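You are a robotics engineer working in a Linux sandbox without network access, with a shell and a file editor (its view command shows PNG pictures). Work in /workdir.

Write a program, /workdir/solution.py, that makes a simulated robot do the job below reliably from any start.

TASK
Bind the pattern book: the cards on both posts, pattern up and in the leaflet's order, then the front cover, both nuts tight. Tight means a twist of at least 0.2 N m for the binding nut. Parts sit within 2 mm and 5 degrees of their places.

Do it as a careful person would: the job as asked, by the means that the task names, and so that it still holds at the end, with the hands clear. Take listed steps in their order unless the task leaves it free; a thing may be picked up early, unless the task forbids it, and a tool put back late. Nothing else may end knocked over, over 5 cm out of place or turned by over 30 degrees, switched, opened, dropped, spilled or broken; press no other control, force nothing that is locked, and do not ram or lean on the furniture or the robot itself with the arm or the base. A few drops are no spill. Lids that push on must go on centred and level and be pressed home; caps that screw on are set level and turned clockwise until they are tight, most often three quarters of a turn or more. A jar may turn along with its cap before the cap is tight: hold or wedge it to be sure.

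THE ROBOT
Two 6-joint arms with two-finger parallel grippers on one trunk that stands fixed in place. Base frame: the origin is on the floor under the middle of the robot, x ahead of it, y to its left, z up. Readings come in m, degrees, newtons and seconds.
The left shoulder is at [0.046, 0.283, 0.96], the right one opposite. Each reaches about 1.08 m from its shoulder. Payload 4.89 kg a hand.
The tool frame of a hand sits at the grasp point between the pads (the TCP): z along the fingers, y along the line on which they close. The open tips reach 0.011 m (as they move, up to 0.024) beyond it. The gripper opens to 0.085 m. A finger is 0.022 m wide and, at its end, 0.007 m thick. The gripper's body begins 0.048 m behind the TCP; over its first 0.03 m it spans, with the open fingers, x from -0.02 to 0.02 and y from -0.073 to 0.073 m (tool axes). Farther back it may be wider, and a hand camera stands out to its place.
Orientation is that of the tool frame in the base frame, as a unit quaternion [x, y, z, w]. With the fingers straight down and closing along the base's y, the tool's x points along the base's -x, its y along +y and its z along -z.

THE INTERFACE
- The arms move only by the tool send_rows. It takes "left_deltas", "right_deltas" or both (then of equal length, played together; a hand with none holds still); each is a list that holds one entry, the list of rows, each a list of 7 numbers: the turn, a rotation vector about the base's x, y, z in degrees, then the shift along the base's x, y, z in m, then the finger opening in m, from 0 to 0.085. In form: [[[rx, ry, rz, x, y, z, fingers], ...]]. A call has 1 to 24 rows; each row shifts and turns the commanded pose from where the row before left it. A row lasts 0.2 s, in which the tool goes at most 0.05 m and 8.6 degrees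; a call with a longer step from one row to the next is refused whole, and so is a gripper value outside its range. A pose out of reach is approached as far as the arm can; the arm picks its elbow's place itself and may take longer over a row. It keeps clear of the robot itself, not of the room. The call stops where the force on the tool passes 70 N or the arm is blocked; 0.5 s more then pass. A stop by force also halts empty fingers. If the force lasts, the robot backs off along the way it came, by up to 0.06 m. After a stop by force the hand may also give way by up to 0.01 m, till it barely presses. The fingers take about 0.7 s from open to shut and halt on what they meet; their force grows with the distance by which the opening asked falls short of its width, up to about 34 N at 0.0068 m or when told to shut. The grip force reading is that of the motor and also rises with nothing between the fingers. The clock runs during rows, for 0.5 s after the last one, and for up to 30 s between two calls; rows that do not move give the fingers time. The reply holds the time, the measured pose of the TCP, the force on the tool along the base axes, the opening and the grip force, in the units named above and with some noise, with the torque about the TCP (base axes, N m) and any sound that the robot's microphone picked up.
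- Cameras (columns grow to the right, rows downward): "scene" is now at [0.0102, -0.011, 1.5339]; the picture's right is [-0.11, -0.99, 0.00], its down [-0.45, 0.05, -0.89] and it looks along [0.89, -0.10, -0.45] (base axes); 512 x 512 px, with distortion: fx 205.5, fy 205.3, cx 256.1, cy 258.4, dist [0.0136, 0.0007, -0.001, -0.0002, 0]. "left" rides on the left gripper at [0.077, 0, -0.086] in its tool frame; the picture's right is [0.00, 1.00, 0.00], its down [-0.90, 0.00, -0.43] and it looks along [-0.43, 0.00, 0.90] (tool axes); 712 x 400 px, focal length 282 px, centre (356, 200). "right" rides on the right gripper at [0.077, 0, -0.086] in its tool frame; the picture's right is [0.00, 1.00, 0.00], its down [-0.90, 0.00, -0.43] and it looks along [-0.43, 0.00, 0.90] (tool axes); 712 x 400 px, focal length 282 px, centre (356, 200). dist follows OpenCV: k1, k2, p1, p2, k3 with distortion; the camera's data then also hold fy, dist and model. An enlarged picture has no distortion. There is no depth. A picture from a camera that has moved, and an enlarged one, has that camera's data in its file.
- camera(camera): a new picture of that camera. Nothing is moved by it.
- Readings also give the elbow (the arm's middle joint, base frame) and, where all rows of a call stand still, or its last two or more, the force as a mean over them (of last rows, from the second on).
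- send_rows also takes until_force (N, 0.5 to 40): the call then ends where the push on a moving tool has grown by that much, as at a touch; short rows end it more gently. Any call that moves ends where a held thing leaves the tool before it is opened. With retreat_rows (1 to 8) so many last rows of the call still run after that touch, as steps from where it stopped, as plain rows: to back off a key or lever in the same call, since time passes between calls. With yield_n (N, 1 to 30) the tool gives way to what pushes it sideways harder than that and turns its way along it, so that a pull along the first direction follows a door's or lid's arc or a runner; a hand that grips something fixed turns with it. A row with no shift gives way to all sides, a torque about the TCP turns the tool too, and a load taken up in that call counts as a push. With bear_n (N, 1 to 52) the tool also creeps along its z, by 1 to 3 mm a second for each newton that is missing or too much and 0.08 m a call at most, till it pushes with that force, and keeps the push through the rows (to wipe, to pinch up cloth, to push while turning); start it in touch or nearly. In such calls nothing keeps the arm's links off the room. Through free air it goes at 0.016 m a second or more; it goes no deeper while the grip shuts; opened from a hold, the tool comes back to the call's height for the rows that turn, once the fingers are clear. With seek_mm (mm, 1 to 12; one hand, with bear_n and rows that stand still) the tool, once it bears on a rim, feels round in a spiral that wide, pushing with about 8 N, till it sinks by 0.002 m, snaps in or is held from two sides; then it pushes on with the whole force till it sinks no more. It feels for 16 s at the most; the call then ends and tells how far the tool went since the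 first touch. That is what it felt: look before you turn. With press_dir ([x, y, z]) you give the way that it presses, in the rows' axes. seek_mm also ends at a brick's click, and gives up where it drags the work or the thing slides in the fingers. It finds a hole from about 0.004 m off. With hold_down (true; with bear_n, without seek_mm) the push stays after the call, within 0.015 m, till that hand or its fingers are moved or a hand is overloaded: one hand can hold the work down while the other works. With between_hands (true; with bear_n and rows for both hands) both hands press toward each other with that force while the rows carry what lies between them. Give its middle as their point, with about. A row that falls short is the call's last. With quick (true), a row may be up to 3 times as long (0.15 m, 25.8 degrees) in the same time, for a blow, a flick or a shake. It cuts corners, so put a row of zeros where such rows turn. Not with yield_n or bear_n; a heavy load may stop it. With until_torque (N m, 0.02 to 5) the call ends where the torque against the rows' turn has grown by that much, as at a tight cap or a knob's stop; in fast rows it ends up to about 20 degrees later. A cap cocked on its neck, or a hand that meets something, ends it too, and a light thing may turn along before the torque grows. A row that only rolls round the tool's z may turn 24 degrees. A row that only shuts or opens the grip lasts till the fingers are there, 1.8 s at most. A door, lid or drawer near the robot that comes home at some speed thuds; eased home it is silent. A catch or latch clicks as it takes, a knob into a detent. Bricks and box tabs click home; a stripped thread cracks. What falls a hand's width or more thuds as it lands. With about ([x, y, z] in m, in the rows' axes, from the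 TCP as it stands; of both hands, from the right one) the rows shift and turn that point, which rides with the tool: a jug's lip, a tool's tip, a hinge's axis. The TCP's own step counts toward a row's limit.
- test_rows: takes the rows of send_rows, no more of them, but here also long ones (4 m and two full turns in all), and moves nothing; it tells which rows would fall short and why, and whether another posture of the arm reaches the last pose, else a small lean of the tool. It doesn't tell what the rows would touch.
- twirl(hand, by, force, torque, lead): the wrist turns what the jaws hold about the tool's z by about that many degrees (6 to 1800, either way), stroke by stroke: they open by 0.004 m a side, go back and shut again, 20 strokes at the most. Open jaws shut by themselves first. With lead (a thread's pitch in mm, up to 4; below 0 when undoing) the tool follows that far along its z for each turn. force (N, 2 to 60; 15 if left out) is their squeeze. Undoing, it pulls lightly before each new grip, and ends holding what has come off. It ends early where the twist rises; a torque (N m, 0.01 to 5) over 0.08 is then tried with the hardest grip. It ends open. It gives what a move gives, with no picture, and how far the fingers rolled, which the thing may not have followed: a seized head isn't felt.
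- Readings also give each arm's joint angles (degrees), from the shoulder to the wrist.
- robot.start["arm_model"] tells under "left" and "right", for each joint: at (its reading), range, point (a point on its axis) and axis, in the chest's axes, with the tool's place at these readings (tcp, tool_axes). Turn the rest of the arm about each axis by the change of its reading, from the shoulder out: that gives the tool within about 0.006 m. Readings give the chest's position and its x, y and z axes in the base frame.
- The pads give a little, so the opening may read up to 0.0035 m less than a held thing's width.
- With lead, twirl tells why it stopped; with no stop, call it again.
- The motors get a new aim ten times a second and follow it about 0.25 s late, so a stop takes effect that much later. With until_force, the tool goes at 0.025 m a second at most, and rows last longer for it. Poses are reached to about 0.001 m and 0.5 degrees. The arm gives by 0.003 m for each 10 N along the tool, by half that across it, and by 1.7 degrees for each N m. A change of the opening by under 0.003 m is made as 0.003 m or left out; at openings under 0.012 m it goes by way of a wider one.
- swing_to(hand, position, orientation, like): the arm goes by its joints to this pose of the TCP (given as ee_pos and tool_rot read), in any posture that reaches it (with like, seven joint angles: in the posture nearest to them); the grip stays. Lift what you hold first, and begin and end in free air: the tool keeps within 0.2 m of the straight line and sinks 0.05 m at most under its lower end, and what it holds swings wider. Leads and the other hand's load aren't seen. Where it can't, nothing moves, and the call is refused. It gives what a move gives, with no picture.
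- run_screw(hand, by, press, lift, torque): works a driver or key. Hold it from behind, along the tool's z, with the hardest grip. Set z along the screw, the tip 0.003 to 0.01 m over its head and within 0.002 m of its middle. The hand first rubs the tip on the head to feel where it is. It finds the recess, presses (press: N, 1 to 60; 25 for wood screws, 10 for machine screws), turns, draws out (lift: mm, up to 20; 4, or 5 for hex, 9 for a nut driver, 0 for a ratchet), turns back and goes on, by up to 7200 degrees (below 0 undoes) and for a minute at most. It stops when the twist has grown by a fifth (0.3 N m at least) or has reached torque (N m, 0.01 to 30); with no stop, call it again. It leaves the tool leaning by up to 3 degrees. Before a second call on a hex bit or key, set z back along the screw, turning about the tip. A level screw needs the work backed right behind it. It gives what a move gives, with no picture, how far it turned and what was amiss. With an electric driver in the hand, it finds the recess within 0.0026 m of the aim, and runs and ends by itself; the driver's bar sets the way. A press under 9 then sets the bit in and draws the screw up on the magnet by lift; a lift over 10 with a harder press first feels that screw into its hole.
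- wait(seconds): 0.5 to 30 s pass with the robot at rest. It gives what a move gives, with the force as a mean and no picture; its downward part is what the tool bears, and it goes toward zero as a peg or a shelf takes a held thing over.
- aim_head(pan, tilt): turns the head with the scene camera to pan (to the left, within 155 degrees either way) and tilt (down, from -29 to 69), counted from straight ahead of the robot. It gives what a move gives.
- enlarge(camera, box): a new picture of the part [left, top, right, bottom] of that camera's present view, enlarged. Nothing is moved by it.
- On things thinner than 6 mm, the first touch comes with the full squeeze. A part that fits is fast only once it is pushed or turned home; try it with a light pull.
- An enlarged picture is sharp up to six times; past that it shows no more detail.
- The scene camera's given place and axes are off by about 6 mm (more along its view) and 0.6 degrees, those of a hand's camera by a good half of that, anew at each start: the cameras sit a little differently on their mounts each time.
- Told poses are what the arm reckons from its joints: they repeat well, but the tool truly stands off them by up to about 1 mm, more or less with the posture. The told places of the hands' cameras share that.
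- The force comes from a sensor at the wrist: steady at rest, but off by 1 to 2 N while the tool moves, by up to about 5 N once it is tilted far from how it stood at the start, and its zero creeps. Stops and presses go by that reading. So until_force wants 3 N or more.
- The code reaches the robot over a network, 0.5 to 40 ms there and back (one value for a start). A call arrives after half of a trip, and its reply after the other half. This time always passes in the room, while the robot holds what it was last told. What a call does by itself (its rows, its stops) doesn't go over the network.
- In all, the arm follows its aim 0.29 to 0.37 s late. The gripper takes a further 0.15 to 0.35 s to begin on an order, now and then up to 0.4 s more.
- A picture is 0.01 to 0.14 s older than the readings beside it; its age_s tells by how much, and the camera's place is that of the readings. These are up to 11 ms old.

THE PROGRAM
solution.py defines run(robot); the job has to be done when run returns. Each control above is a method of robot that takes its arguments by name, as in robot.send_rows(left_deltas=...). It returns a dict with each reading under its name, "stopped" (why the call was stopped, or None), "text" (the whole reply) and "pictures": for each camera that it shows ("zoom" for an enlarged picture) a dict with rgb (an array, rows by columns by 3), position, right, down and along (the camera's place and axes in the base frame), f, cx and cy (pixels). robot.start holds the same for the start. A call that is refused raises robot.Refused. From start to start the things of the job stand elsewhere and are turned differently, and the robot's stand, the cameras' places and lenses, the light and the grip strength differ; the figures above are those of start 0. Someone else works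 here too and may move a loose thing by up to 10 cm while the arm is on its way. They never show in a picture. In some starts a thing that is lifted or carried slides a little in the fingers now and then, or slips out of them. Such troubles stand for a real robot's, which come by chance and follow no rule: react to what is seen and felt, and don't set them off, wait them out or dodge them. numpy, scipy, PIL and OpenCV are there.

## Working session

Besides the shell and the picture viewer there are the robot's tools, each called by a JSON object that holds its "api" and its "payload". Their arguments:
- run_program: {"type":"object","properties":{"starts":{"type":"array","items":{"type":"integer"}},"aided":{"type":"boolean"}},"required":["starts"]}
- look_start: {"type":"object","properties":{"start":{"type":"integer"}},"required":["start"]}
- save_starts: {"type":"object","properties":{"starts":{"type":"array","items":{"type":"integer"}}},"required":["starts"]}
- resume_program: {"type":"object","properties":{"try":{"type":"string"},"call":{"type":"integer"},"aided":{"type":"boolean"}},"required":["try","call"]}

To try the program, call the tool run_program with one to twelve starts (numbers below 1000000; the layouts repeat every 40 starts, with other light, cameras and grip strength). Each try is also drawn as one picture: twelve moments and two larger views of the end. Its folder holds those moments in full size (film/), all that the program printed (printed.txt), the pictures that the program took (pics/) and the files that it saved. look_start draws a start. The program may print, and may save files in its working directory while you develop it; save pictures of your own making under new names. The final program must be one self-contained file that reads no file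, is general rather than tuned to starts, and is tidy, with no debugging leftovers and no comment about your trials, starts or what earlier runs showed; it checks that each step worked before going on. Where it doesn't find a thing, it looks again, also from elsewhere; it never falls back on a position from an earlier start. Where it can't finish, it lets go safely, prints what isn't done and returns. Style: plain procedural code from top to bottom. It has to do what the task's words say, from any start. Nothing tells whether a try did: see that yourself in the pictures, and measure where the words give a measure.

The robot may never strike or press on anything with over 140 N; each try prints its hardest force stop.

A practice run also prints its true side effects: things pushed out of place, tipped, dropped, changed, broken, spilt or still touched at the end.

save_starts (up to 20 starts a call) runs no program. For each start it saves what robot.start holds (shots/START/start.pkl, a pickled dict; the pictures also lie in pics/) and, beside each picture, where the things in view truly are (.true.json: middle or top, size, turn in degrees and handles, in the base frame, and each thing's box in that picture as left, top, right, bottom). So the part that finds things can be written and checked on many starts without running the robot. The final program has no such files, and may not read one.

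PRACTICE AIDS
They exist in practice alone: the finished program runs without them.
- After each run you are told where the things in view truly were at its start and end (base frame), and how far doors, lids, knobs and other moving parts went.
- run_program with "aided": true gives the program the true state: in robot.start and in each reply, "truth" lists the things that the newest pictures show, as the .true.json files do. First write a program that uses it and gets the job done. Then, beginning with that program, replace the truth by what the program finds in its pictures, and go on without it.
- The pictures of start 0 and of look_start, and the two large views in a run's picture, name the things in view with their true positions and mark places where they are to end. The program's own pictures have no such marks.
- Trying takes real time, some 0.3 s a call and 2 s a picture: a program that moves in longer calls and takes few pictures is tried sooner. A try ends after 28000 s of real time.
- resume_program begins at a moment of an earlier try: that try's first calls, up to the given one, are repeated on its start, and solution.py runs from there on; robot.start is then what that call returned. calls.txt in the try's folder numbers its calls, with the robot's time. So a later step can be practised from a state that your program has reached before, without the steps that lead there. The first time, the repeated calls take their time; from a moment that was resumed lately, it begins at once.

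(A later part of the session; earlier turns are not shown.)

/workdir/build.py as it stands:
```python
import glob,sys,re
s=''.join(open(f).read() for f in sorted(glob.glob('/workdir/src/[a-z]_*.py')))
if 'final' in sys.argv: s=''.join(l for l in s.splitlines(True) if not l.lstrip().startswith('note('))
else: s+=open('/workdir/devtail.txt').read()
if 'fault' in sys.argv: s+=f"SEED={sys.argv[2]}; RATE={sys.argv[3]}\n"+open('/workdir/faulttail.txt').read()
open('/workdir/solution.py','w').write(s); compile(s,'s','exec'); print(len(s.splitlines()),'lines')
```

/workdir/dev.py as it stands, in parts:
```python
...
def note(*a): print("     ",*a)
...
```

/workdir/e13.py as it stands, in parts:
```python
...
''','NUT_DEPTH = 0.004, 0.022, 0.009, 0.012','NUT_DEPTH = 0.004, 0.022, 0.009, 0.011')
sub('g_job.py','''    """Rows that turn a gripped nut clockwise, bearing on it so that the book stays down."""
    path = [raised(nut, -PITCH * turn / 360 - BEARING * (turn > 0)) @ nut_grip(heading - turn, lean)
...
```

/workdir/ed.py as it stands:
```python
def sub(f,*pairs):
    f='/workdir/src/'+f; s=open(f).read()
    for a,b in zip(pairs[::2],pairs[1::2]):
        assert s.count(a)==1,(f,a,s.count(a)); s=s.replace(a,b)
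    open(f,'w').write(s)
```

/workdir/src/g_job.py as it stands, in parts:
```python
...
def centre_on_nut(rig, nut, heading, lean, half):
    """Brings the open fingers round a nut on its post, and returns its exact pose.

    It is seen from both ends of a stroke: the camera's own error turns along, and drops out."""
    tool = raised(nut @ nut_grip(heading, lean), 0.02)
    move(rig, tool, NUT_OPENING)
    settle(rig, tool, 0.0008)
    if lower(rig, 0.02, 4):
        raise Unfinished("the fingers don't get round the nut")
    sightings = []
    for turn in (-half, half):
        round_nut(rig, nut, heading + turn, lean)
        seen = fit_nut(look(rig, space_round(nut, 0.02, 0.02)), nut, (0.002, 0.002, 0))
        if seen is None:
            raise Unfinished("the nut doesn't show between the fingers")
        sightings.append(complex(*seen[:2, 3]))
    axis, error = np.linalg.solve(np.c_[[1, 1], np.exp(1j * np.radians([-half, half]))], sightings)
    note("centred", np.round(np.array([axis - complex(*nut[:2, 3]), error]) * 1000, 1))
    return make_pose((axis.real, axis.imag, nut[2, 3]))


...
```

```bash
cd /workdir && cat src/b_views.py src/c_fit.py src/d_find.py
```

```text
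# ---------------------------------------------------------------- pictures

def make_view(picture):
    """A picture without distortion, its camera's pose and a mask of the usable pixels."""
    rgb = np.ascontiguousarray(picture["rgb"], dtype=np.uint8)
    lens = np.array([[picture["f"], 0, picture["cx"]],
                     [0, picture.get("fy", picture["f"]), picture["cy"]], [0, 0, 1.0]])
    lens[:2, 2] -= 0.5
    if picture.get("dist") is not None:
        rgb = cv2.undistort(rgb, lens, np.asarray(picture["dist"], float))
    axes = np.column_stack([picture["right"], picture["down"], picture["along"]])
    told = make_pose(picture["position"], Rotation.from_matrix(axes).as_rotvec(degrees=True))
    return {"rgb": rgb, "lens": lens, "told": told, "pose": told, "edges": {},
            "free": np.ones(rgb.shape[:2], np.uint8)}


def project(view, points):
    local = (np.asarray(points) - view["pose"][:3, 3]) @ view["pose"][:3, :3]
    flat = local[..., :2] / np.maximum(local[..., 2:], 1e-4)
    return flat * np.diag(view["lens"])[:2] + view["lens"][:2, 2]


def rays_of(view, pixels):
    flat = (np.asarray(pixels, float) - view["lens"][:2, 2]) / np.diag(view["lens"])[:2]
    rays = np.concatenate([flat, np.ones_like(flat[..., :1])], axis=-1) @ view["pose"][:3, :3].T
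    return rays / np.linalg.norm(rays, axis=-1, keepdims=True)


def hide_box(view, frame, xs, ys, zs):
    """Marks the pixels that a box, given in a frame, covers."""
    corners = project(view, carried(frame, list(itertools.product(xs, ys, zs))))
    hull = cv2.convexHull(np.clip(corners, -2e4, 2e4).astype(np.int32))
    cv2.fillConvexPoly(view["free"], hull, 0)


def hide_gripper(view, tool, gap, margin):
    tip, half = tip_reach(gap) + margin, gap / 2 - margin
    wide = 0.011 + margin
    hide_box(view, tool, (-0.02, 0.02 + margin), (-0.07, 0.07), (-0.06, -0.048 + margin))
    for side in (1, -1):
        hide_box(view, tool, (-wide, wide), (side * half, side * (half + 0.010 + 2 * margin)),
                 (tip - 0.04, tip))
        hide_box(view, tool, (-0.02, 0.015 + margin), (side * half, side * (half + 0.04)),
                 (-0.06, tip - 0.032))
        hide_box(view, tool, (-0.02, 0.02 + margin), (side * (half - 0.008), side * (half + 0.012)),
                 (-0.06, tip - 0.042))


def sample(image, pixels):
    """Interpolated values of an image at a two-dimensional array of pixels; 0 outside it."""
    return cv2.remap(image, np.clip(pixels, -9, 9e3).astype(np.float32), None, cv2.INTER_LINEAR)


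def plan_view(view, frame, half_x, half_y, step):
    """The x-y plane of a frame as seen from above: colours, usable pixels, pixels' frame."""
    grid = frame @ make_pose((-half_x, half_y, 0)) @ np.diag([step, -step, 1, 1])
    warp = view["lens"] @ (np.linalg.inv(view["pose"]) @ grid)[:3, [0, 1, 3]]
    size = round(2 * half_x / step) + 1, round(2 * half_y / step) + 1
    flags = cv2.INTER_LINEAR | cv2.WARP_INVERSE_MAP
    rgb = cv2.warpPerspective(view["rgb"], warp, size, flags=flags)
    free = cv2.warpPerspective(view["free"] * 255, warp, size, flags=flags) == 255
    return rgb, free.astype(np.uint8), grid


def marks_in(view, frame, half_x, half_y):
    """Telling marks on the x-y plane of a frame: their places, and what they look like."""
    rgb, free, grid = plan_view(view, frame, half_x, half_y, 0.0006)
    keys, looks = cv2.SIFT_create(contrastThreshold=0.02).detectAndCompute(
        cv2.cvtColor(rgb, cv2.COLOR_RGB2GRAY), cv2.erode(free, np.ones((15, 15), np.uint8)))
    return carried(grid, np.reshape([(*key.pt, 0) for key in keys], (-1, 3))), looks


def paired_marks(looks, other_looks, ratio):
    """Pairs of numbers of the marks that are clearly more alike than any others."""
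    if looks is None or other_looks is None or len(other_looks) < 2:
        return []
    return [(best.queryIdx, best.trainIdx)
            for best, second in cv2.BFMatcher().knnMatch(looks, other_looks, k=2)
            if best.distance < ratio * second.distance]


def fit_camera_mount(views, spot):
    """How a hand camera truly sits, from marks seen in several views of the cards at a spot.

    Returns the correction to its told pose and the height of the cards, or None."""
    marks = []
    for view in views:
        places, looks = marks_in(view, make_pose(spot), 0.10, 0.20)
        local = rays_of(view, project(view, places)) @ view["pose"][:3, :3]
        marks.append({"told": view["told"], "places": places, "local": local, "looks": looks})
    pairs = [(a["told"], a["local"][i], b["told"], b["local"][j])
             for a, b in itertools.combinations(marks, 2)
             for i, j in paired_marks(a["looks"], b["looks"], 0.7)
             if np.linalg.norm(a["places"][i] - b["places"][j]) < 0.06]
    if len(pairs) < 80:
        return None
    told_a, local_a, told_b, local_b = map(np.array, zip(*pairs))

    def on_plane(cameras, local, height):
        rays = np.einsum("nij,nj->ni", cameras[:, :3, :3], local)
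        ranges = (height - cameras[:, 2, 3]) / rays[:, 2]
        return cameras[:, :2, 3] + rays[:, :2] * ranges[:, None], ranges

    def misses(change):
        """How far apart the two sightings of each mark lie, in mm at a range of 0.25 m."""
        mount, height = make_pose(change[:3] / 1000, change[3:6]), spot[2] + change[6] / 1000
        a, range_a = on_plane(told_a @ mount, local_a, height)
        b, range_b = on_plane(told_b @ mount, local_b, height)
        return (a - b) * 500 / (range_a + range_b)[:, None]

    change, prior = np.zeros(7), np.array([0.05, 0.05, 0.05, 0.5, 0.5, 0.5, 0])
    for scale in (8.0, 2.0, 0.5):
        change = least_squares(lambda c: np.r_[misses(c).ravel(), c * prior], change,
                               loss="cauchy", f_scale=scale).x
    good = np.linalg.norm(misses(change), axis=1) < 1.2
    note("mount", change.round(2), good.sum(), len(good), np.median(np.linalg.norm(misses(change), axis=1)).round(2))
    if good.sum() < max(60, 0.3 * len(good)):
        return None
    return make_pose(change[:3] / 1000, change[3:6]), spot[2] + change[6] / 1000


# ---------------------------------------------------------------- fitting shapes to edges
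# A wire is an array of rows: a point on an edge of a part, the edge's direction, a weight.

def line_wire(start, end, weight=1.0, spacing=0.002):
    way = np.subtract(end, start)
    count = max(2, int(np.linalg.norm(way) / spacing))
    points = start + np.outer((np.arange(count) + 0.5) / count, way)
    return np.c_[points, np.tile([*way / np.linalg.norm(way), weight], (count, 1))]


def arc_wire(centre, radius, count, weight=1.0, middle=0.0, span=360):
    angles = np.radians(middle + span * ((np.arange(count) + 0.5) / count - 0.5))
    outward = np.c_[np.cos(angles), np.sin(angles), np.zeros(count)]
    return np.c_[centre + radius * outward, np.cross(UP, outward), np.full(count, weight)]


def eye_in(pose, view):
    return carried(np.linalg.inv(pose), view["pose"][:3, 3])


def outline_wire(eye, thickness):
    corners = np.array([[1, 1, 0], [-1, 1, 0], [-1, -1, 0], [1, -1, 0]]) * [
        CARD_LENGTH / 2, CARD_WIDTH / 2, 0]
    wires = []
    for start, end in zip(corners, np.roll(corners, -1, axis=0)):
        wires.append(line_wire(start, end))
        middle = (start + end) / 2
        if (eye - middle) @ middle > 0:
            wires.append(line_wire(start - thickness * UP, end - thickness * UP, 0.4))
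    return np.vstack(wires)


def holes_wire():
    return np.vstack([arc_wire(hole, HOLE_RADIUS, 24, 2.0) for hole in HOLES])


def posts_wire(eye, feet, covered):
    """The posts in the back cover's frame, above the height up to which they are covered.

    The sides of a post count for less the more it is seen end on."""
    wires = []
    for foot in feet:
        toward = (eye - foot) * [1, 1, 0]
        across = np.cross(UP, toward) / np.linalg.norm(toward)
        tip, shoulder = foot + POST_HEIGHT * UP, foot + (POST_HEIGHT - POST_TIP_HEIGHT) * UP
        weight = 2 * np.linalg.norm(toward) / np.linalg.norm(eye - shoulder)
        for side in (across, -across):
            wires.append(line_wire(foot + covered * UP + side * POST_RADIUS,
                                   shoulder + side * POST_RADIUS, weight, 0.001))
            wires.append(line_wire(shoulder + side * POST_RADIUS, tip + side * POST_TIP_RADIUS,
                                   weight, 0.0005))
        wires.append(arc_wire(tip, POST_TIP_RADIUS, 16))
    return np.vstack(wires)


def nut_wire(eye):
    toward = np.degrees(np.arctan2(eye[1], eye[0]))
    return np.vstack([arc_wire(0, NUT_FACE_RADIUS, 64), arc_wire(0, BORE_RADIUS, 32),
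                      arc_wire(-KNURL_HEIGHT * UP, NUT_WIDTH / 2, 20, 0.3, toward, 140)])


def edge_field(view, blur):
    """The products xx, xy and yy of the colours' gradients, evened out for shade."""
    if blur not in view["edges"]:
        rgb = view["rgb"].astype(np.float32)
        light = cv2.blur(rgb.max(axis=2), (25, 25))[..., None] + 30
        smooth = cv2.GaussianBlur(rgb, (0, 0), blur)
        gx = cv2.Sobel(smooth, -1, 1, 0, scale=blur / 3) / light
        gy = cv2.Sobel(smooth, -1, 0, 1, scale=blur / 3) / light
        view["edges"][blur] = np.dstack([(gx * gx).sum(2), (gx * gy).sum(2), (gy * gy).sum(2)])
    return view["edges"][blur]


def edge_strengths(view, poses, wire, blur):
    """The contrast across each point of a wire at each pose, and the weights of those in view."""
    points = wire[:, :3] @ poses[:, :3, :3].transpose(0, 2, 1) + poses[:, None, :3, 3]
    pixels = project(view, points)
    along = project(view, carried(poses[0], wire[:, :3] + 1e-4 * wire[:, 3:6])) - pixels[0]
    x, y = (along / np.linalg.norm(along, axis=1, keepdims=True)).T
    xx, xy, yy = sample(edge_field(view, blur), pixels).transpose(2, 0, 1)
    across = np.sqrt(np.abs(xx * y * y - 2 * xy * x * y + yy * x * x))
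    lengthwise = np.sqrt(np.abs(xx * x * x + 2 * xy * x * y + yy * y * y))
    return np.maximum(across - lengthwise, 0), wire[:, 6] * sample(view["free"], pixels[:1])[0]


def edge_support(view, pose, wire):
    """The share of a wire that lies on edges, of what is in view (a quarter at least)."""
    strengths, weights = edge_strengths(view, pose[None], wire, 1)
    return np.minimum(strengths[0] / 0.12, 1) @ weights / max(weights.sum(), wire[:, 6].sum() / 4)


def fit_wire(view, pose, wire, shift, turn=(0, 0, 0), rounds=14):
    """Moves a pose till its wire lies on the picture's edges, by a narrowing random search.

    Shift and turn tell, along the pose's own axes, about how far off it may be."""
    random = np.random.default_rng(0)
    doubt = np.r_[shift, turn] + 1e-9
    mean, spread = np.zeros(6), np.eye(6)

    def poses_at(changes):
        moves = np.tile(np.eye(4), (len(changes), 1, 1))
        moves[:, :3, :3] = Rotation.from_rotvec(changes[:, 3:] * doubt[3:], True).as_matrix()
        moves[:, :3, 3] = changes[:, :3] * doubt[:3]
        return pose @ moves

    for done in range(rounds):
        changes = random.multivariate_normal(mean, spread, 300 if done else 1200)
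        changes[0] = mean
        poses = poses_at(changes)
        scatter = project(view, poses[:, :3, 3]).std(axis=0).max()
        blur = 1 if scatter < 3 else 2 if scatter < 8 else 4
        strengths, weights = edge_strengths(view, poses, wire, blur)
        scores = np.sqrt(strengths + 0.01) @ weights / max(weights.sum(), 1)
        best = changes[np.argsort(0.001 * (changes ** 2).sum(axis=1) - scores)[:25]]
        spread = 0.2 * spread + 0.8 * np.cov(best.T)
        mean = best.mean(axis=0)
    return poses_at(mean[None])[0]


def tones_of(rgb):
    """Lightness and two colour differences, which count for more than light and shade."""
    opposed = np.array([[0.4, 0.4, 0.4], [1.6, -1.6, 0], [0.8, 0.8, -1.6]])
    return cv2.blur(cv2.transform(np.log(rgb + np.float32(30)), opposed), (3, 3))


def clearest(found, apart, count):
    kept = []
    for _, place, yaw in sorted(found, key=lambda entry: -entry[0]):
        if len(kept) < count and all(np.linalg.norm(place - pose[:3, 3]) > apart for pose in kept):
            kept.append(level_pose(place, yaw))
    return kept


def card_outlines(view, spot, radius, step):
    """Poses of level card-sized rectangles round a spot, the clearest first."""
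    length, width = round(CARD_LENGTH / step / 2), round(CARD_WIDTH / step / 2)
    found = []
    for yaw in range(-178, 0, 4):
        rgb, free, grid = plan_view(view, level_pose(spot, yaw), radius, radius, step)
        tones, faintness = tones_of(rgb), 0
        for axis, half, span in ((0, width, (2 * length - 1, 1)), (1, length, (1, 2 * width - 1))):
            steps = cv2.blur(np.roll(tones, 1, axis) - np.roll(tones, -1, axis), span)
            faint = 1 / np.sqrt(cv2.transform(steps * steps, np.ones((1, 3))) + 1e-6)
            faintness = faintness + np.roll(faint, half, axis) + np.roll(faint, -half, axis)
        whole = np.ones((2 * width + 3, 2 * length + 3), np.uint8)
        contrast = cv2.erode(free, whole, borderValue=0) * 4 / faintness
        peaks = (contrast == cv2.dilate(contrast, np.ones((width, width)))) & (contrast > 0.15)
        found += [(contrast[row, column], carried(grid, (column, row, 0)), yaw)
                  for row, column in np.argwhere(peaks)]
    return clearest(found, 0.035, 20)


def nut_outlines(view, spot, radius, step):
    """Poses of nut-sized patches round a spot that are yellower than their surroundings."""
    rgb, free, grid = plan_view(view, make_pose(spot), radius, radius, step)
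    half = round(0.022 / step)
    apart = np.hypot(*np.mgrid[-half:half + 1, -half:half + 1]) * step
    face, around = (apart > 0.005) & (apart < 0.012), (apart > 0.016) & (apart < 0.022)
    contrast = cv2.filter2D(tones_of(rgb)[..., 2], -1, face / face.sum() - around / around.sum())
    contrast *= cv2.erode(free, face.astype(np.uint8))
    peaks = (contrast == cv2.dilate(contrast, np.ones((half, half)))) & (contrast > 0.15)
    return clearest([(contrast[row, column], carried(grid, (column, row, 0)), 0)
                     for row, column in np.argwhere(peaks)], 0.02, 12)


# ---------------------------------------------------------------- finding the things

def bright_quads(view):
    """Corners of bright four-sided patches, clockwise from the top left one."""
    smooth = cv2.GaussianBlur(view["rgb"], (0, 0), 0.7)
    for channel, level in itertools.product((1, 2), range(50, 250, 8)):
        bright = (smooth[..., channel] > level).astype(np.uint8)
        for outline in cv2.findContours(bright, cv2.RETR_LIST, cv2.CHAIN_APPROX_SIMPLE)[0]:
            area = cv2.contourArea(outline)
            if area > 0.003 * bright.size:
                hull = cv2.convexHull(outline)
                corners = cv2.approxPolyDP(hull, 0.02 * cv2.arcLength(hull, True), True)[:, 0]
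                if len(corners) == 4 and 0.85 < area / cv2.contourArea(corners) < 1.1:
                    first = np.argmin(corners.sum(axis=1))
                    yield np.roll(corners, -first, axis=0).astype(np.float32)


def find_board(view):
    """The pose of the kit's board, x along it, or None."""
    eye, found = view["pose"][:3, 3], []
    for corners in bright_quads(view):
        rays = rays_of(view, corners)
        if rays[:, 2].max() < -0.2:
            below = rays / -rays[:, 2:]
            sides = np.linalg.norm(np.roll(below, -1, axis=0) - below, axis=1)
            drop = BOARD_LENGTH / sides[::2].mean()
            misfit = np.abs(sides * drop - np.tile([BOARD_LENGTH, BOARD_WIDTH], 2)).max()
            along = below[1] + below[2] - below[0] - below[3]
            if misfit < 0.03 and 0.4 < eye[2] - drop < 1.1:
                found.append([*(eye + drop * below.mean(axis=0)), np.arctan2(along[1], along[0])])
    if not found:
        return None
    *middle, yaw = np.median(found, axis=0)
    return level_pose(middle, np.degrees(yaw))


def colour_misfits(rgb, names, paleness=1.0):
    hue, saturation, value = cv2.cvtColor(np.float32([[rgb]]), cv2.COLOR_RGB2HSV)[0, 0]
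    hues, saturations, values = np.array([COLOURS[name] for name in names]).T
    tint = paleness * saturation * np.exp(1j * np.radians(hue - hues)) - saturations
    return np.hypot(np.abs(tint) / 0.12, np.log((value + 1e-3) / values) / 0.55)


def read_leaflet(view):
    """The cards' order, from the card that each of the steps 2 to 8 shows on top, or None."""
    readings = []
    for corners in bright_quads(view):
        flat = np.float32([[0, 0], [400, 0], [400, 300], [0, 300]])
        sheet = cv2.warpPerspective(view["rgb"], cv2.getPerspectiveTransform(corners, flat),
                                    (400, 300))
        white = np.percentile(sheet, 70, axis=(0, 1)) + 1
        misfits = []
        for step in range(1, 1 + len(CARDS)):
            x, y = 55 + 97 * (step % 4), 68 + 87 * (step // 4)
            card = np.median(sheet[y - 6:y + 6, x - 25:x + 25], axis=(0, 1))
            misfits.append(colour_misfits(card / white, CARDS, paleness=1.3))
        steps, cards = linear_sum_assignment(misfits)
        readings.append((np.array(misfits)[steps, cards].max(), [CARDS[i] for i in cards]))
    misfit, order = min(readings, default=(np.inf, None))
    note("leaflet", round(misfit, 2), sorted(round(float(m), 1) for m, o in readings if o != order)[:2])
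    return order if misfit < 3 else None


def name_of(view, pose):
    """Which card lies at a pose, by its colour beside that of the board, or None."""
    rgb, free, _ = plan_view(view, pose, 0.085, 0.048, 0.002)
    face, around = np.zeros_like(free), free.copy()
    face[12:-12, 12:-12], around[6:-6, 6:-6] = free[12:-12, 12:-12], 0
    if face.sum() < 400 or around.sum() < 200:
        return None
    light = (np.percentile(rgb[around > 0], 60, axis=0) + 1) / BOARD_RGB
    misfits = colour_misfits(np.median(rgb[face > 0], axis=0) / light, COLOURS)
    name = list(COLOURS)[np.argmin(misfits)]
    note('   name', name, list(COLOURS)[np.argsort(misfits)[1]], np.sort(misfits)[:2].round(1))
    if name == COVER:
        cloth, label = np.median(rgb[12:-12, 12:-12, 1]), np.percentile(rgb[22:-22, 30:-30, 1], 65)
        note('   label', round(label / cloth, 2))
        name = COVER if label > 2.1 * cloth else BACK
    return name if misfits.min() < 2 and name != "board" else None


def pattern_of(view, pose):
    """The fine drawing on a card's face, free of light and shade."""
    rgb, free, _ = plan_view(view, pose, 0.062, 0.025, 0.001)
    gray = np.log(rgb.sum(axis=2, dtype=np.float32) + 20)
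    detail = cv2.GaussianBlur(gray, (0, 0), 1.3) - cv2.GaussianBlur(gray, (0, 0), 4)
    return np.tanh(detail / 0.1) * cv2.erode(free, np.ones((9, 9), np.uint8))


def face_of(view, pose):
    """What a card is known by from now on: its pattern, and marks in its frame."""
    places, looks = marks_in(view, pose, CARD_LENGTH / 2, CARD_WIDTH / 2)
    return {"pattern": pattern_of(view, pose)[2:-2, 2:-2], "looks": looks,
            "places": carried(np.linalg.inv(pose), places) * [1, 1, 0]}


def fit_card(view, pose, shift, turn):
    """A card's pose near a guess, or None if its outline and its holes don't show there."""
    outline = outline_wire(eye_in(pose, view), CARD_THICKNESS)
    pose = fit_wire(view, pose, outline, shift, turn, rounds=10)
    pose = fit_wire(view, pose, np.vstack([outline, holes_wire()]), np.minimum(shift, 0.001),
                    np.minimum(turn, 1), rounds=10)
    sides, holes = edge_support(view, pose, outline), edge_support(view, pose, holes_wire())
    note("   card", pose[:3, 3].round(4), round(yaw_of(pose), 1), round(tilt_of(pose), 1), sides.round(2), holes.round(2))
    return pose if sides > 0.7 and holes > 0.3 and sides + holes > 1.25 else None


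def likeness(view, face, pose):
    return cv2.matchTemplate(pattern_of(view, pose), face["pattern"], cv2.TM_CCORR_NORMED).max()


def fit_known_card(view, face, pose, shift, turn):
    """The pose of the card with this face near a guess, or None."""
    pose = fit_card(view, pose, shift, turn)
    note("like", pose is not None and round(likeness(view, face, pose), 2))
    return pose if pose is not None and likeness(view, face, pose) > 0.5 else None


def poses_by_marks(view, face, spot):
    """The pose, if any, in which a face's marks show round a spot, however high or tilted."""
    places, looks = marks_in(view, make_pose(spot), 0.25, 0.25)
    pairs = np.array(paired_marks(face["looks"], looks, 0.85))
    if len(pairs) < 8:
        return []
    points, pixels = face["places"][pairs[:, 0]], project(view, places[pairs[:, 1]])
    agree = cv2.findHomography(points[:, :2] * 1000, pixels, cv2.RANSAC, 2.0)[1].ravel() > 0
    note("match", len(face["places"]), len(pairs), agree.sum())
    if len(np.unique(pairs[agree, 1])) < 7:
        return []
    solved, turn, shift = cv2.solvePnP(points[agree], pixels[agree], view["lens"], None,
                                       flags=cv2.SOLVEPNP_IPPE)
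    if not solved or not np.isfinite([turn, shift]).all():
        return []
    return [view["pose"] @ make_pose(shift.ravel(), np.degrees(turn.ravel()))]


def both_ways(poses):
    return [pose @ level_pose(0, yaw) for pose in poses for yaw in (0, 180)]


def best_fit(view, cards):
    """Of some poses for a card, or Nones, the one that suits the picture best, or None."""
    def support(card):
        wires = outline_wire(eye_in(card, view), CARD_THICKNESS), holes_wire()
        return sum(edge_support(view, card, wire) for wire in wires) - tilt_of(card) / 200

    return max((card for card in cards if card is not None), key=support, default=None)


def find_known_card(view, face, spot):
    """The pose of the card with this face round a spot, or None."""
    outlines = sorted(both_ways(card_outlines(view, spot, 0.25, 0.002)),
                      key=lambda pose: -likeness(view, face, pose))
    level = [fit_known_card(view, face, pose, (0.002, 0.002, 0.003), (1, 1, 2))
             for pose in outlines[:3]]
    tilted = [fit_known_card(view, face, pose, (0.003, 0.003, 0.005), (5, 4, 2))
              for pose in outlines[:1] + poses_by_marks(view, face, spot)]
    return best_fit(view, level + tilted)


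def find_cards(view, spot, radius, names):
    """The poses of those cards with these names that lie round a spot, by name."""
    cards = {}
    for pose in card_outlines(view, spot, radius, 0.002):
        name = name_of(view, pose)
        for height, tilt in ((0.0005, 0.5), (0.004, 3)):
            if name in names and name not in cards:
                doubts = (0.002, 0.002, height), (tilt, tilt, 2)
                card = best_fit(view, [fit_card(view, way, *doubts) for way in both_ways([pose])])
                if card is not None:
                    cards[name] = card
    return cards


def fit_nut(view, pose, shift, turn=(0, 0, 0)):
    """A nut's pose near a guess, or None if its rim and its bore don't show there."""
    pose = fit_wire(view, pose, nut_wire(eye_in(pose, view)), shift, turn, rounds=18)
    rim = edge_support(view, pose, arc_wire(0, NUT_FACE_RADIUS, 40))
    bore = edge_support(view, pose, arc_wire(0, BORE_RADIUS, 40))
    note("   nut", pose[:3, 3].round(4), round(tilt_of(pose), 1), rim.round(2), bore.round(2))
    return pose if rim > 0.35 and rim + bore > 1.15 else None


def find_nuts(view, spot, radius):
    """The poses of the nuts round a spot, whose tops are about as high as it."""
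    fits = [fit_nut(view, pose, (0.003, 0.003, 0.001))
            for pose in nut_outlines(view, spot, radius, 0.0015)]
    return [pose for pose in fits if pose is not None]


def fit_book(view, book, level, feet):
    """The back cover's pose near a guess, by its bare posts and the stack on it, or None."""
    eye = eye_in(book, view)
    posts, top = posts_wire(eye, feet, level), outline_wire(eye - level * UP, 0)
    top[:, 2], top[:, 6] = level, 0.4
    book = fit_wire(view, book, np.vstack([posts, top]), (0.0015, 0.0015, 0.001), (0, 0, 0.7))
    note("   book", book[:3, 3].round(4), round(yaw_of(book), 2), edge_support(view, book, posts).round(2), edge_support(view, book, top).round(2))
    seen = edge_support(view, book, posts) > 0.45 and edge_support(view, book, top) > 0.55
    return book if seen else None
```

```bash
cd /workdir && python3 - <<'E'
from ed import sub
sub('g_job.py', '''    axis, error = np.linalg.solve(np.c_[[1, 1], np.exp(1j * np.radians([-half, half]))], sightings)
    note("centred", np.round(np.array([axis - complex(*nut[:2, 3]), error]) * 1000, 1))
''', '''    axis, _ = np.linalg.solve(np.c_[[1, 1], np.exp(1j * np.radians([-half, half]))], sightings)
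    note("centred", np.round((axis - complex(*nut[:2, 3])) * 1000, 1))
''')
E
python3 build.py final && python3 lint.py | grep -v shadows; cp solution.py final_v2.py; rm -rf src_bak3; cp -r src src_bak3; grep -c "note(" solution.py
```

```text
1345 lines
unused top ['run']
triple blanks 0 []
0
```

{"api": "run_program", "payload": {"starts": [201,203,205,208,211,212,214,216,219,221,222,223]}}

```text
start 201: the program ran to its end; ended at 666 s after 395 calls; force stops 0; side effects: none; picture: runs/030_start201/film.png
truly, at the start (base frame, m): black pattern card middle [0.731, -0.085, 0.762], turned -90.0 degrees; purple pattern card middle [0.831, 0.405, 0.762], turned -90.0 degrees; blue pattern card middle [0.831, -0.245, 0.762], turned -90.0 degrees; green pattern card middle [0.731, 0.245, 0.762], turned -90.0 degrees; yellow pattern card middle [0.831, -0.085, 0.762], turned -90.0 degrees; orange pattern card middle [0.731, 0.405, 0.762], turned -90.0 degrees; red pattern card middle [0.831, 0.245, 0.762], turned -90.0 degrees; front cover middle [0.731, -0.245, 0.763], turned -90.0 degrees; binding nut middle [0.706, 0.12, 0.76], turned -90.0 degrees; binding nut middle [0.706, 0.04, 0.76], turned -90.0 degrees; back cover middle [0.801, 0.08, 0.783], turned -90.0 degrees; kit board middle [0.781, 0.08, 0.752], turned -90.0 degrees
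truly, at the end (base frame, m): black pattern card middle [0.801, 0.08, 0.766], turned -90.0 degrees; purple pattern card middle [0.801, 0.08, 0.769], turned -91.0 degrees; blue pattern card middle [0.8, 0.08, 0.772], turned -91.0 degrees; green pattern card middle [0.801, 0.08, 0.775], turned -91.0 degrees; yellow pattern card middle [0.801, 0.08, 0.778], turned -90.0 degrees; orange pattern card middle [0.801, 0.08, 0.781], turned -91.0 degrees; red pattern card middle [0.801, 0.08, 0.784], turned -90.0 degrees; front cover middle [0.801, 0.08, 0.788], turned -90.0 degrees; binding nut middle [0.817, 0.038, 0.797], turned -120.0 degrees; binding nut middle [0.817, 0.122, 0.797], turned -116.0 degrees
The book is bound: black, purple, blue, green, yellow, orange, red, front cover, both nuts tight.

start 203: the program ran to its end; ended at 887 s after 549 calls; force stops 0; side effects: none; picture: runs/030_start203/film.png
truly, at the start (base frame, m): black pattern card middle [0.831, -0.085, 0.762], turned -90.0 degrees; purple pattern card middle [0.931, 0.405, 0.762], turned -90.0 degrees; blue pattern card middle [0.931, -0.245, 0.762], turned -90.0 degrees; green pattern card middle [0.831, 0.245, 0.762], turned -90.0 degrees; yellow pattern card middle [0.931, -0.085, 0.762], turned -90.0 degrees; orange pattern card middle [0.831, 0.405, 0.762], turned -90.0 degrees; red pattern card middle [0.931, 0.245, 0.762], turned -90.0 degrees; front cover middle [0.831, -0.245, 0.763], turned -90.0 degrees; binding nut middle [0.812, 0.133, 0.76], turned -117.0 degrees; binding nut middle [0.823, 0.032, 0.76], turned -13.0 degrees
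truly, at the end (base frame, m): black pattern card middle [0.901, 0.079, 0.766], turned -91.0 degrees; purple pattern card middle [0.901, 0.08, 0.769], turned -91.0 degrees; blue pattern card middle [0.901, 0.08, 0.772], turned -91.0 degrees; green pattern card middle [0.901, 0.08, 0.775], turned -91.0 degrees; yellow pattern card middle [0.901, 0.08, 0.778], turned -90.0 degrees; orange pattern card middle [0.901, 0.08, 0.781], turned -90.0 degrees; red pattern card middle [0.901, 0.079, 0.784], turned -91.0 degrees; front cover middle [0.9, 0.079, 0.788], turned -91.0 degrees; binding nut middle [0.916, 0.037, 0.797], turned -147.0 degrees; binding nut middle [0.917, 0.121, 0.797], turned -41.0 degrees
The book is bound: black, purple, blue, green, yellow, orange, red, front cover, both nuts tight.

start 205: the program ran to its end; ended at 665 s after 415 calls; force stops 0; side effects: none; picture: runs/030_start205/film.png
truly, at the start (base frame, m): black pattern card middle [0.731, -0.035, 0.762], turned -90.0 degrees; purple pattern card middle [0.831, 0.455, 0.762], turned -90.0 degrees; blue pattern card middle [0.831, -0.195, 0.762], turned -90.0 degrees; green pattern card middle [0.731, 0.295, 0.762], turned -90.0 degrees; yellow pattern card middle [0.831, -0.035, 0.762], turned -90.0 degrees; orange pattern card middle [0.731, 0.455, 0.762], turned -90.0 degrees; red pattern card middle [0.831, 0.295, 0.762], turned -90.0 degrees; front cover middle [0.731, -0.195, 0.763], turned -90.0 degrees; binding nut middle [0.713, 0.186, 0.76], turned -90.0 degrees; binding nut middle [0.706, 0.09, 0.76], turned -90.0 degrees; back cover middle [0.801, 0.13, 0.783], turned -90.0 degrees; kit board middle [0.781, 0.13, 0.752], turned -90.0 degrees
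truly, at the end (base frame, m): black pattern card middle [0.801, 0.13, 0.766], turned -90.0 degrees; purple pattern card middle [0.801, 0.13, 0.769], turned -90.0 degrees; blue pattern card middle [0.801, 0.131, 0.772], turned -90.0 degrees; green pattern card middle [0.801, 0.131, 0.775], turned -90.0 degrees; yellow pattern card middle [0.801, 0.131, 0.778], turned -90.0 degrees; orange pattern card middle [0.8, 0.131, 0.781], turned -90.0 degrees; red pattern card middle [0.801, 0.13, 0.784], turned -90.0 degrees; front cover middle [0.801, 0.13, 0.788], turned -91.0 degrees; binding nut middle [0.817, 0.088, 0.797], turned -123.0 degrees; binding nut middle [0.817, 0.172, 0.797], turned -117.0 degrees
The book is bound: black, purple, blue, green, yellow, orange, red, front cover, both nuts tight.

start 208: the program ran to its end; ended at 871 s after 525 calls; force stops 0; side effects: none; picture: runs/030_start208/film.png
truly, at the start (base frame, m): black pattern card middle [0.831, -0.085, 0.762], turned -90.0 degrees; purple pattern card middle [0.931, 0.405, 0.762], turned -90.0 degrees; blue pattern card middle [0.931, -0.245, 0.762], turned -90.0 degrees; green pattern card middle [0.831, 0.245, 0.762], turned -90.0 degrees; yellow pattern card middle [0.931, -0.085, 0.762], turned -90.0 degrees; orange pattern card middle [0.831, 0.405, 0.762], turned -90.0 degrees; red pattern card middle [0.931, 0.245, 0.762], turned -90.0 degrees; front cover middle [0.831, -0.245, 0.763], turned -90.0 degrees; binding nut middle [0.806, 0.12, 0.76], turned -90.0 degrees; binding nut middle [0.823, 0.032, 0.76], turned -151.0 degrees
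truly, at the end (base frame, m): black pattern card middle [0.901, 0.079, 0.766], turned -91.0 degrees; purple pattern card middle [0.901, 0.08, 0.769], turned -90.0 degrees; blue pattern card middle [0.901, 0.08, 0.772], turned -90.0 degrees; green pattern card middle [0.901, 0.08, 0.775], turned -91.0 degrees; yellow pattern card middle [0.901, 0.08, 0.778], turned -91.0 degrees; orange pattern card middle [0.901, 0.08, 0.781], turned -90.0 degrees; red pattern card middle [0.901, 0.08, 0.784], turned -90.0 degrees; front cover middle [0.9, 0.08, 0.788], turned -90.0 degrees; binding nut middle [0.917, 0.037, 0.797], turned -124.0 degrees; binding nut middle [0.917, 0.121, 0.797], turned -178.0 degrees
The book is bound: black, purple, blue, green, yellow, orange, red, front cover, both nuts tight.

start 211: the program ran to its end; ended at 992 s after 658 calls; force stops 0; side effects: none; picture: runs/030_start211/film.png
truly, at the start (base frame, m): black pattern card middle [0.831, -0.135, 0.762], turned -90.0 degrees; purple pattern card middle [0.931, 0.355, 0.762], turned -90.0 degrees; blue pattern card middle [0.931, -0.295, 0.762], turned -90.0 degrees; green pattern card middle [0.831, 0.195, 0.762], turned -90.0 degrees; yellow pattern card middle [0.931, -0.135, 0.762], turned -90.0 degrees; orange pattern card middle [0.831, 0.355, 0.762], turned -90.0 degrees; red pattern card middle [0.931, 0.195, 0.762], turned -90.0 degrees; front cover middle [0.831, -0.295, 0.763], turned -90.0 degrees; binding nut middle [0.794, 0.051, 0.76], turned -70.0 degrees; binding nut middle [0.806, -0.01, 0.76], turned -90.0 degrees
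truly, at the end (base frame, m): black pattern card middle [0.901, 0.031, 0.766], turned -91.0 degrees; purple pattern card middle [0.901, 0.03, 0.769], turned -91.0 degrees; blue pattern card middle [0.901, 0.03, 0.772], turned -90.0 degrees; green pattern card middle [0.901, 0.03, 0.775], turned -91.0 degrees; yellow pattern card middle [0.901, 0.031, 0.778], turned -90.0 degrees; orange pattern card middle [0.901, 0.031, 0.781], turned -90.0 degrees; red pattern card middle [0.901, 0.031, 0.784], turned -90.0 degrees; front cover middle [0.901, 0.031, 0.788], turned -90.0 degrees; binding nut middle [0.917, -0.012, 0.797], turned -97.0 degrees; binding nut middle [0.917, 0.072, 0.797], turned -108.0 degrees
nut: the fingers didn't close on the thing
The book is bound: black, purple, blue, green, yellow, orange, red, front cover, both nuts tight.

start 212: the program ran to its end; ended at 713 s after 439 calls; force stops 0; side effects: none; picture: runs/030_start212/film.png
truly, at the start (base frame, m): black pattern card middle [0.731, -0.035, 0.762], turned -90.0 degrees; purple pattern card middle [0.831, 0.455, 0.762], turned -90.0 degrees; blue pattern card middle [0.831, -0.195, 0.762], turned -90.0 degrees; green pattern card middle [0.731, 0.295, 0.762], turned -90.0 degrees; yellow pattern card middle [0.831, -0.035, 0.762], turned -90.0 degrees; orange pattern card middle [0.731, 0.455, 0.762], turned -90.0 degrees; red pattern card middle [0.831, 0.295, 0.762], turned -90.0 degrees; front cover middle [0.731, -0.195, 0.763], turned -90.0 degrees; binding nut middle [0.699, 0.161, 0.76], turned -36.0 degrees; binding nut middle [0.706, 0.09, 0.76], turned -90.0 degrees; back cover middle [0.801, 0.13, 0.783], turned -90.0 degrees; kit board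 middle [0.781, 0.13, 0.752], turned -90.0 degrees
truly, at the end (base frame, m): black pattern card middle [0.801, 0.131, 0.766], turned -90.0 degrees; purple pattern card middle [0.801, 0.131, 0.769], turned -90.0 degrees; blue pattern card middle [0.801, 0.131, 0.772], turned -91.0 degrees; green pattern card middle [0.801, 0.131, 0.775], turned -91.0 degrees; yellow pattern card middle [0.801, 0.131, 0.778], turned -91.0 degrees; orange pattern card middle [0.801, 0.131, 0.781], turned -90.0 degrees; red pattern card middle [0.801, 0.13, 0.784], turned -91.0 degrees; front cover middle [0.8, 0.13, 0.788], turned -90.0 degrees; binding nut middle [0.817, 0.088, 0.797], turned -64.0 degrees; binding nut middle [0.817, 0.172, 0.797], turned -115.0 degrees
nut: the nut isn't where it was seen
The book is bound: black, purple, blue, green, yellow, orange, red, front cover, both nuts tight.

start 214: the program ran to its end; ended at 940 s after 609 calls; force stops 0; side effects: none; picture: runs/030_start214/film.png
truly, at the start (base frame, m): black pattern card middle [0.831, -0.135, 0.762], turned -90.0 degrees; purple pattern card middle [0.931, 0.355, 0.762], turned -90.0 degrees; blue pattern card middle [0.931, -0.295, 0.762], turned -90.0 degrees; green pattern card middle [0.831, 0.195, 0.762], turned -90.0 degrees; yellow pattern card middle [0.931, -0.135, 0.762], turned -90.0 degrees; orange pattern card middle [0.831, 0.355, 0.762], turned -90.0 degrees; red pattern card middle [0.931, 0.195, 0.762], turned -90.0 degrees; front cover middle [0.831, -0.295, 0.763], turned -90.0 degrees; binding nut middle [0.806, 0.07, 0.76], turned -90.0 degrees; binding nut middle [0.802, -0.029, 0.76], turned 7.0 degrees
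truly, at the end (base frame, m): black pattern card middle [0.901, 0.031, 0.766], turned -90.0 degrees; purple pattern card middle [0.901, 0.031, 0.769], turned -90.0 degrees; blue pattern card middle [0.901, 0.031, 0.772], turned -90.0 degrees; green pattern card middle [0.9, 0.031, 0.775], turned -90.0 degrees; yellow pattern card middle [0.9, 0.031, 0.778], turned -90.0 degrees; orange pattern card middle [0.901, 0.031, 0.781], turned -90.0 degrees; red pattern card middle [0.901, 0.031, 0.784], turned -90.0 degrees; front cover middle [0.901, 0.031, 0.788], turned -90.0 degrees; binding nut middle [0.916, -0.011, 0.797], turned -121.0 degrees; binding nut middle [0.917, 0.073, 0.797], turned -16.0 degrees
The book is bound: black, purple, blue, green, yellow, orange, red, front cover, both nuts tight.

start 216: the program ran to its end; ended at 735 s after 448 calls; force stops 0; side effects: none; picture: runs/030_start216/film.png
truly, at the start (base frame, m): black pattern card middle [0.731, -0.035, 0.762], turned -90.0 degrees; purple pattern card middle [0.831, 0.455, 0.762], turned -90.0 degrees; blue pattern card middle [0.831, -0.195, 0.762], turned -90.0 degrees; green pattern card middle [0.731, 0.295, 0.762], turned -90.0 degrees; yellow pattern card middle [0.831, -0.035, 0.762], turned -90.0 degrees; orange pattern card middle [0.731, 0.455, 0.762], turned -90.0 degrees; red pattern card middle [0.831, 0.295, 0.762], turned -90.0 degrees; front cover middle [0.731, -0.195, 0.763], turned -90.0 degrees; binding nut middle [0.706, 0.17, 0.76], turned -90.0 degrees; binding nut middle [0.695, 0.076, 0.76], turned 175.0 degrees; back cover middle [0.801, 0.13, 0.783], turned -90.0 degrees; kit board middle [0.781, 0.13, 0.752], turned -90.0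 degrees
truly, at the end (base frame, m): black pattern card middle [0.801, 0.131, 0.766], turned -90.0 degrees; purple pattern card middle [0.801, 0.13, 0.769], turned -91.0 degrees; blue pattern card middle [0.801, 0.131, 0.772], turned -91.0 degrees; green pattern card middle [0.8, 0.13, 0.775], turned -91.0 degrees; yellow pattern card middle [0.801, 0.13, 0.778], turned -90.0 degrees; orange pattern card middle [0.8, 0.131, 0.781], turned -91.0 degrees; red pattern card middle [0.8, 0.131, 0.784], turned -91.0 degrees; front cover middle [0.801, 0.13, 0.788], turned -91.0 degrees; binding nut middle [0.816, 0.088, 0.797], turned -118.0 degrees; binding nut middle [0.817, 0.172, 0.797], turned 152.0 degrees
front cover: the left arm was stopped: stopped in row 6 (left hand): the held thing left the tool; the commanded pose is now the measured one
The book is bound: black, purple, blue, green, yellow, orange, red, front cover, both nuts tight.

start 219: the program ran to its end; ended at 711 s after 448 calls; force stops 0; side effects: none; picture: runs/030_start219/film.png
truly, at the start (base frame, m): black pattern card middle [0.831, 0.015, 0.762], turned -90.0 degrees; purple pattern card middle [0.931, 0.505, 0.762], turned -90.0 degrees; blue pattern card middle [0.931, -0.145, 0.762], turned -90.0 degrees; green pattern card middle [0.831, 0.345, 0.762], turned -90.0 degrees; yellow pattern card middle [0.931, 0.015, 0.762], turned -90.0 degrees; orange pattern card middle [0.831, 0.505, 0.762], turned -90.0 degrees; red pattern card middle [0.931, 0.345, 0.762], turned -90.0 degrees; front cover middle [0.831, -0.145, 0.763], turned -90.0 degrees; binding nut middle [0.788, 0.225, 0.76], turned 19.0 degrees; binding nut middle [0.791, 0.129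, 0.76], turned -54.0 degrees
truly, at the end (base frame, m): black pattern card middle [0.9, 0.18, 0.766], turned -91.0 degrees; purple pattern card middle [0.901, 0.18, 0.769], turned -91.0 degrees; blue pattern card middle [0.9, 0.18, 0.772], turned -91.0 degrees; green pattern card middle [0.901, 0.18, 0.775], turned -91.0 degrees; yellow pattern card middle [0.901, 0.18, 0.778], turned -91.0 degrees; orange pattern card middle [0.9, 0.18, 0.781], turned -91.0 degrees; red pattern card middle [0.9, 0.181, 0.784], turned -91.0 degrees; front cover middle [0.901, 0.181, 0.788], turned -91.0 degrees; binding nut middle [0.917, 0.222, 0.797], turned -9.0 degrees; binding nut middle [0.916, 0.138, 0.797], turned -87.0 degrees
The book is bound: black, purple, blue, green, yellow, orange, red, front cover, both nuts tight.

start 221: the program ran to its end; ended at 862 s after 550 calls; force stops 0; side effects: none; picture: runs/030_start221/film.png
truly, at the start (base frame, m): black pattern card middle [0.831, -0.185, 0.762], turned -90.0 degrees; purple pattern card middle [0.931, 0.305, 0.762], turned -90.0 degrees; blue pattern card middle [0.931, -0.345, 0.762], turned -90.0 degrees; green pattern card middle [0.831, 0.145, 0.762], turned -90.0 degrees; yellow pattern card middle [0.931, -0.185, 0.762], turned -90.0 degrees; orange pattern card middle [0.831, 0.305, 0.762], turned -90.0 degrees; red pattern card middle [0.931, 0.145, 0.762], turned -90.0 degrees; front cover middle [0.831, -0.345, 0.763], turned -90.0 degrees; binding nut middle [0.806, 0.02, 0.76], turned -90.0 degrees; binding nut middle [0.806, -0.06, 0.76], turned -90.0 degrees
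truly, at the end (base frame, m): black pattern card middle [0.9, -0.021, 0.766], turned -91.0 degrees; purple pattern card middle [0.901, -0.02, 0.769], turned -91.0 degrees; blue pattern card middle [0.901, -0.02, 0.772], turned -91.0 degrees; green pattern card middle [0.901, -0.021, 0.775], turned -91.0 degrees; yellow pattern card middle [0.901, -0.02, 0.778], turned -91.0 degrees; orange pattern card middle [0.9, -0.02, 0.781], turned -91.0 degrees; red pattern card middle [0.901, -0.02, 0.784], turned -90.0 degrees; front cover middle [0.9, -0.02, 0.788], turned -90.0 degrees; binding nut middle [0.916, -0.062, 0.797], turned -117.0 degrees; binding nut middle [0.917, 0.022, 0.797], turned -118.0 degrees
The book is bound: black, purple, blue, green, yellow, orange, red, front cover, both nuts tight.

start 222: the program ran to its end; ended at 723 s after 445 calls; force stops 0; side effects: none; picture: runs/030_start222/film.png
truly, at the start (base frame, m): black pattern card middle [0.731, -0.085, 0.762], turned -90.0 degrees; purple pattern card middle [0.831, 0.405, 0.762], turned -90.0 degrees; blue pattern card middle [0.831, -0.245, 0.762], turned -90.0 degrees; green pattern card middle [0.731, 0.245, 0.762], turned -90.0 degrees; yellow pattern card middle [0.831, -0.085, 0.762], turned -90.0 degrees; orange pattern card middle [0.731, 0.405, 0.762], turned -90.0 degrees; red pattern card middle [0.831, 0.245, 0.762], turned -90.0 degrees; front cover middle [0.731, -0.245, 0.763], turned -90.0 degrees; binding nut middle [0.706, 0.12, 0.76], turned -90.0 degrees; binding nut middle [0.706, 0.04, 0.76], turned -90.0 degrees; kit board middle [0.781, 0.08, 0.752], turned -90.0 degrees; back cover middle [0.801, 0.08, 0.783], turned -90.0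 degrees
truly, at the end (base frame, m): black pattern card middle [0.801, 0.081, 0.766], turned -91.0 degrees; purple pattern card middle [0.801, 0.081, 0.769], turned -91.0 degrees; blue pattern card middle [0.801, 0.08, 0.772], turned -91.0 degrees; green pattern card middle [0.8, 0.08, 0.775], turned -91.0 degrees; yellow pattern card middle [0.801, 0.08, 0.778], turned -91.0 degrees; orange pattern card middle [0.801, 0.08, 0.781], turned -91.0 degrees; red pattern card middle [0.801, 0.08, 0.784], turned -91.0 degrees; front cover middle [0.8, 0.081, 0.788], turned -90.0 degrees; binding nut middle [0.816, 0.038, 0.797], turned -121.0 degrees; binding nut middle [0.817, 0.122, 0.797], turned -115.0 degrees
The book is bound: black, purple, blue, green, yellow, orange, red, front cover, both nuts tight.

start 223: the program ran to its end; ended at 780 s after 500 calls; force stops 0; side effects: none; picture: runs/030_start223/film.png
truly, at the start (base frame, m): black pattern card middle [0.831, -0.035, 0.762], turned -90.0 degrees; purple pattern card middle [0.931, 0.455, 0.762], turned -90.0 degrees; blue pattern card middle [0.931, -0.195, 0.762], turned -90.0 degrees; green pattern card middle [0.831, 0.295, 0.762], turned -90.0 degrees; yellow pattern card middle [0.931, -0.035, 0.762], turned -90.0 degrees; orange pattern card middle [0.831, 0.455, 0.762], turned -90.0 degrees; red pattern card middle [0.931, 0.295, 0.762], turned -90.0 degrees; front cover middle [0.831, -0.195, 0.763], turned -90.0 degrees; binding nut middle [0.806, 0.17, 0.76], turned -90.0 degrees; binding nut middle [0.806, 0.09, 0.76], turned -90.0 degrees; kit board middle [0.881, 0.13, 0.752], turned -90.0 degrees; back cover middle [0.901, 0.13, 0.783], turned -90.0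 degrees
truly, at the end (base frame, m): black pattern card middle [0.9, 0.131, 0.766], turned -91.0 degrees; purple pattern card middle [0.901, 0.13, 0.769], turned -91.0 degrees; blue pattern card middle [0.901, 0.131, 0.772], turned -91.0 degrees; green pattern card middle [0.901, 0.131, 0.775], turned -91.0 degrees; yellow pattern card middle [0.901, 0.131, 0.778], turned -91.0 degrees; orange pattern card middle [0.901, 0.131, 0.781], turned -91.0 degrees; red pattern card middle [0.9, 0.131, 0.784], turned -91.0 degrees; front cover middle [0.9, 0.131, 0.788], turned -91.0 degrees; binding nut middle [0.916, 0.088, 0.797], turned -120.0 degrees; binding nut middle [0.917, 0.172, 0.797], turned -115.0 degrees
The book is bound: black, purple, blue, green, yellow, orange, red, front cover, both nuts tight.
```

View /workdir/runs/030_start216/film.png

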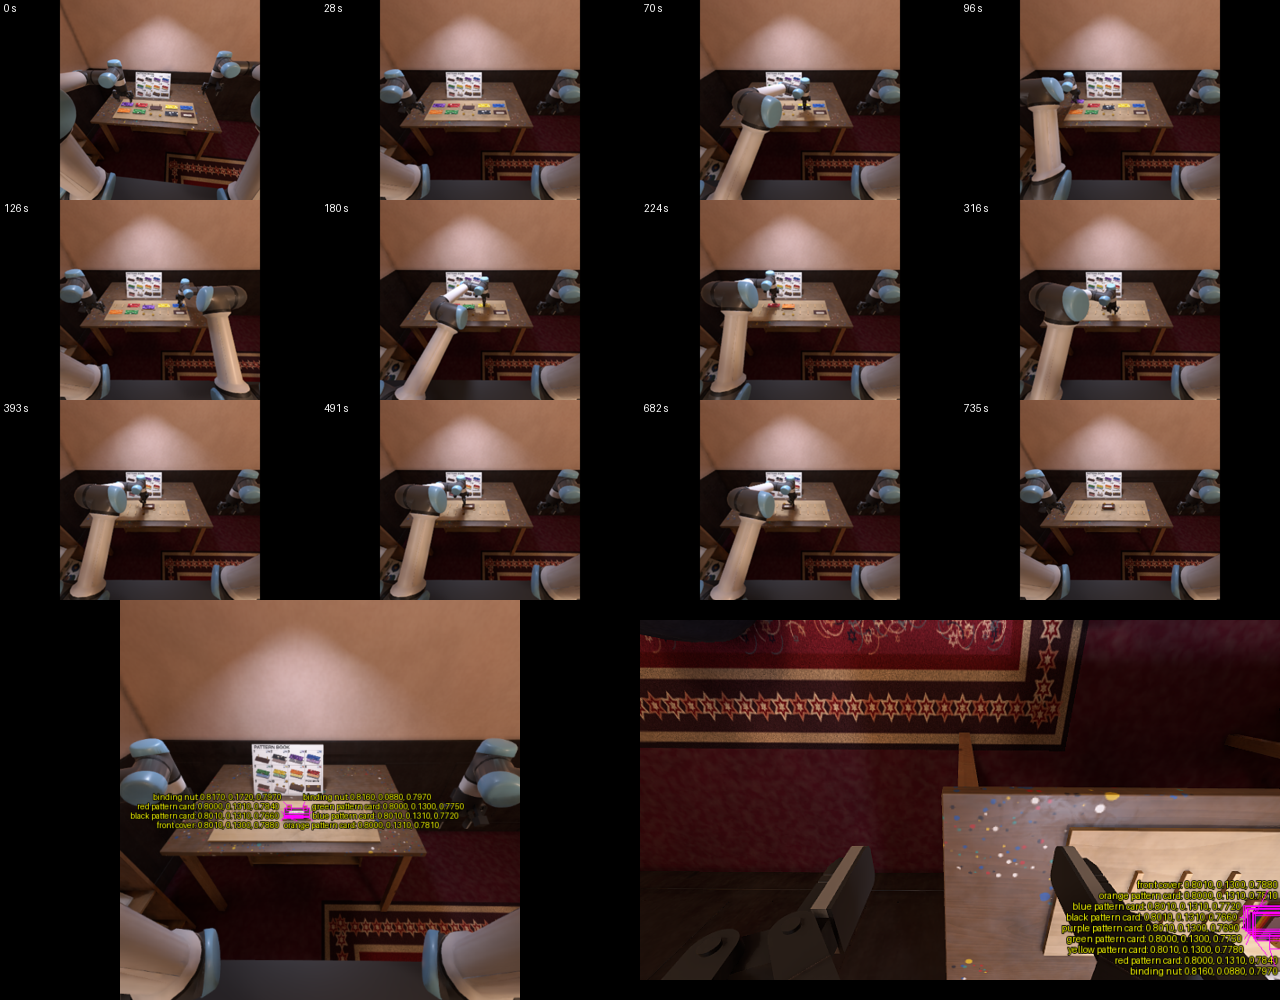

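```bash
cd /workdir && ls runs/030_start216 runs/030_start216/film && ls runs/030_start216/pics | head -5 && cat runs/030_start216/printed.txt && head -20 runs/030_start216/calls.txt
```

```text
runs/030_start216:
calls.txt
film
film.png
pics
printed.txt
solution.py

runs/030_start216/film:
00_0s.png
01_28s.png
02_70s.png
03_96s.png
04_126s.png
05_180s.png
06_224s.png
07_316s.png
08_393s.png
09_491s.png
10_682s.png
11_735s.png
000_left.json
000_left.png
000_right.json
000_right.png
000_scene.json
front cover: the left arm was stopped: stopped in row 6 (left hand): the held thing left the tool; the commanded pose is now the measured one
The book is bound: black, purple, blue, green, yellow, orange, red, front cover, both nuts tight.
1 1.7 s send_rows
2 3.7 s send_rows
3 4.8 s aim_head
4 4.8 s enlarge
5 6.3 s send_rows
6 10.1 s send_rows
7 10.2 s camera
8 13.6 s send_rows
9 13.6 s camera
10 15.3 s send_rows
11 15.3 s camera
12 17.0 s send_rows
13 17.0 s camera
14 20.3 s send_rows
15 20.3 s camera
16 27.9 s send_rows
17 31.8 s send_rows
18 31.8 s camera
19 35.3 s send_rows
20 35.3 s camera
```

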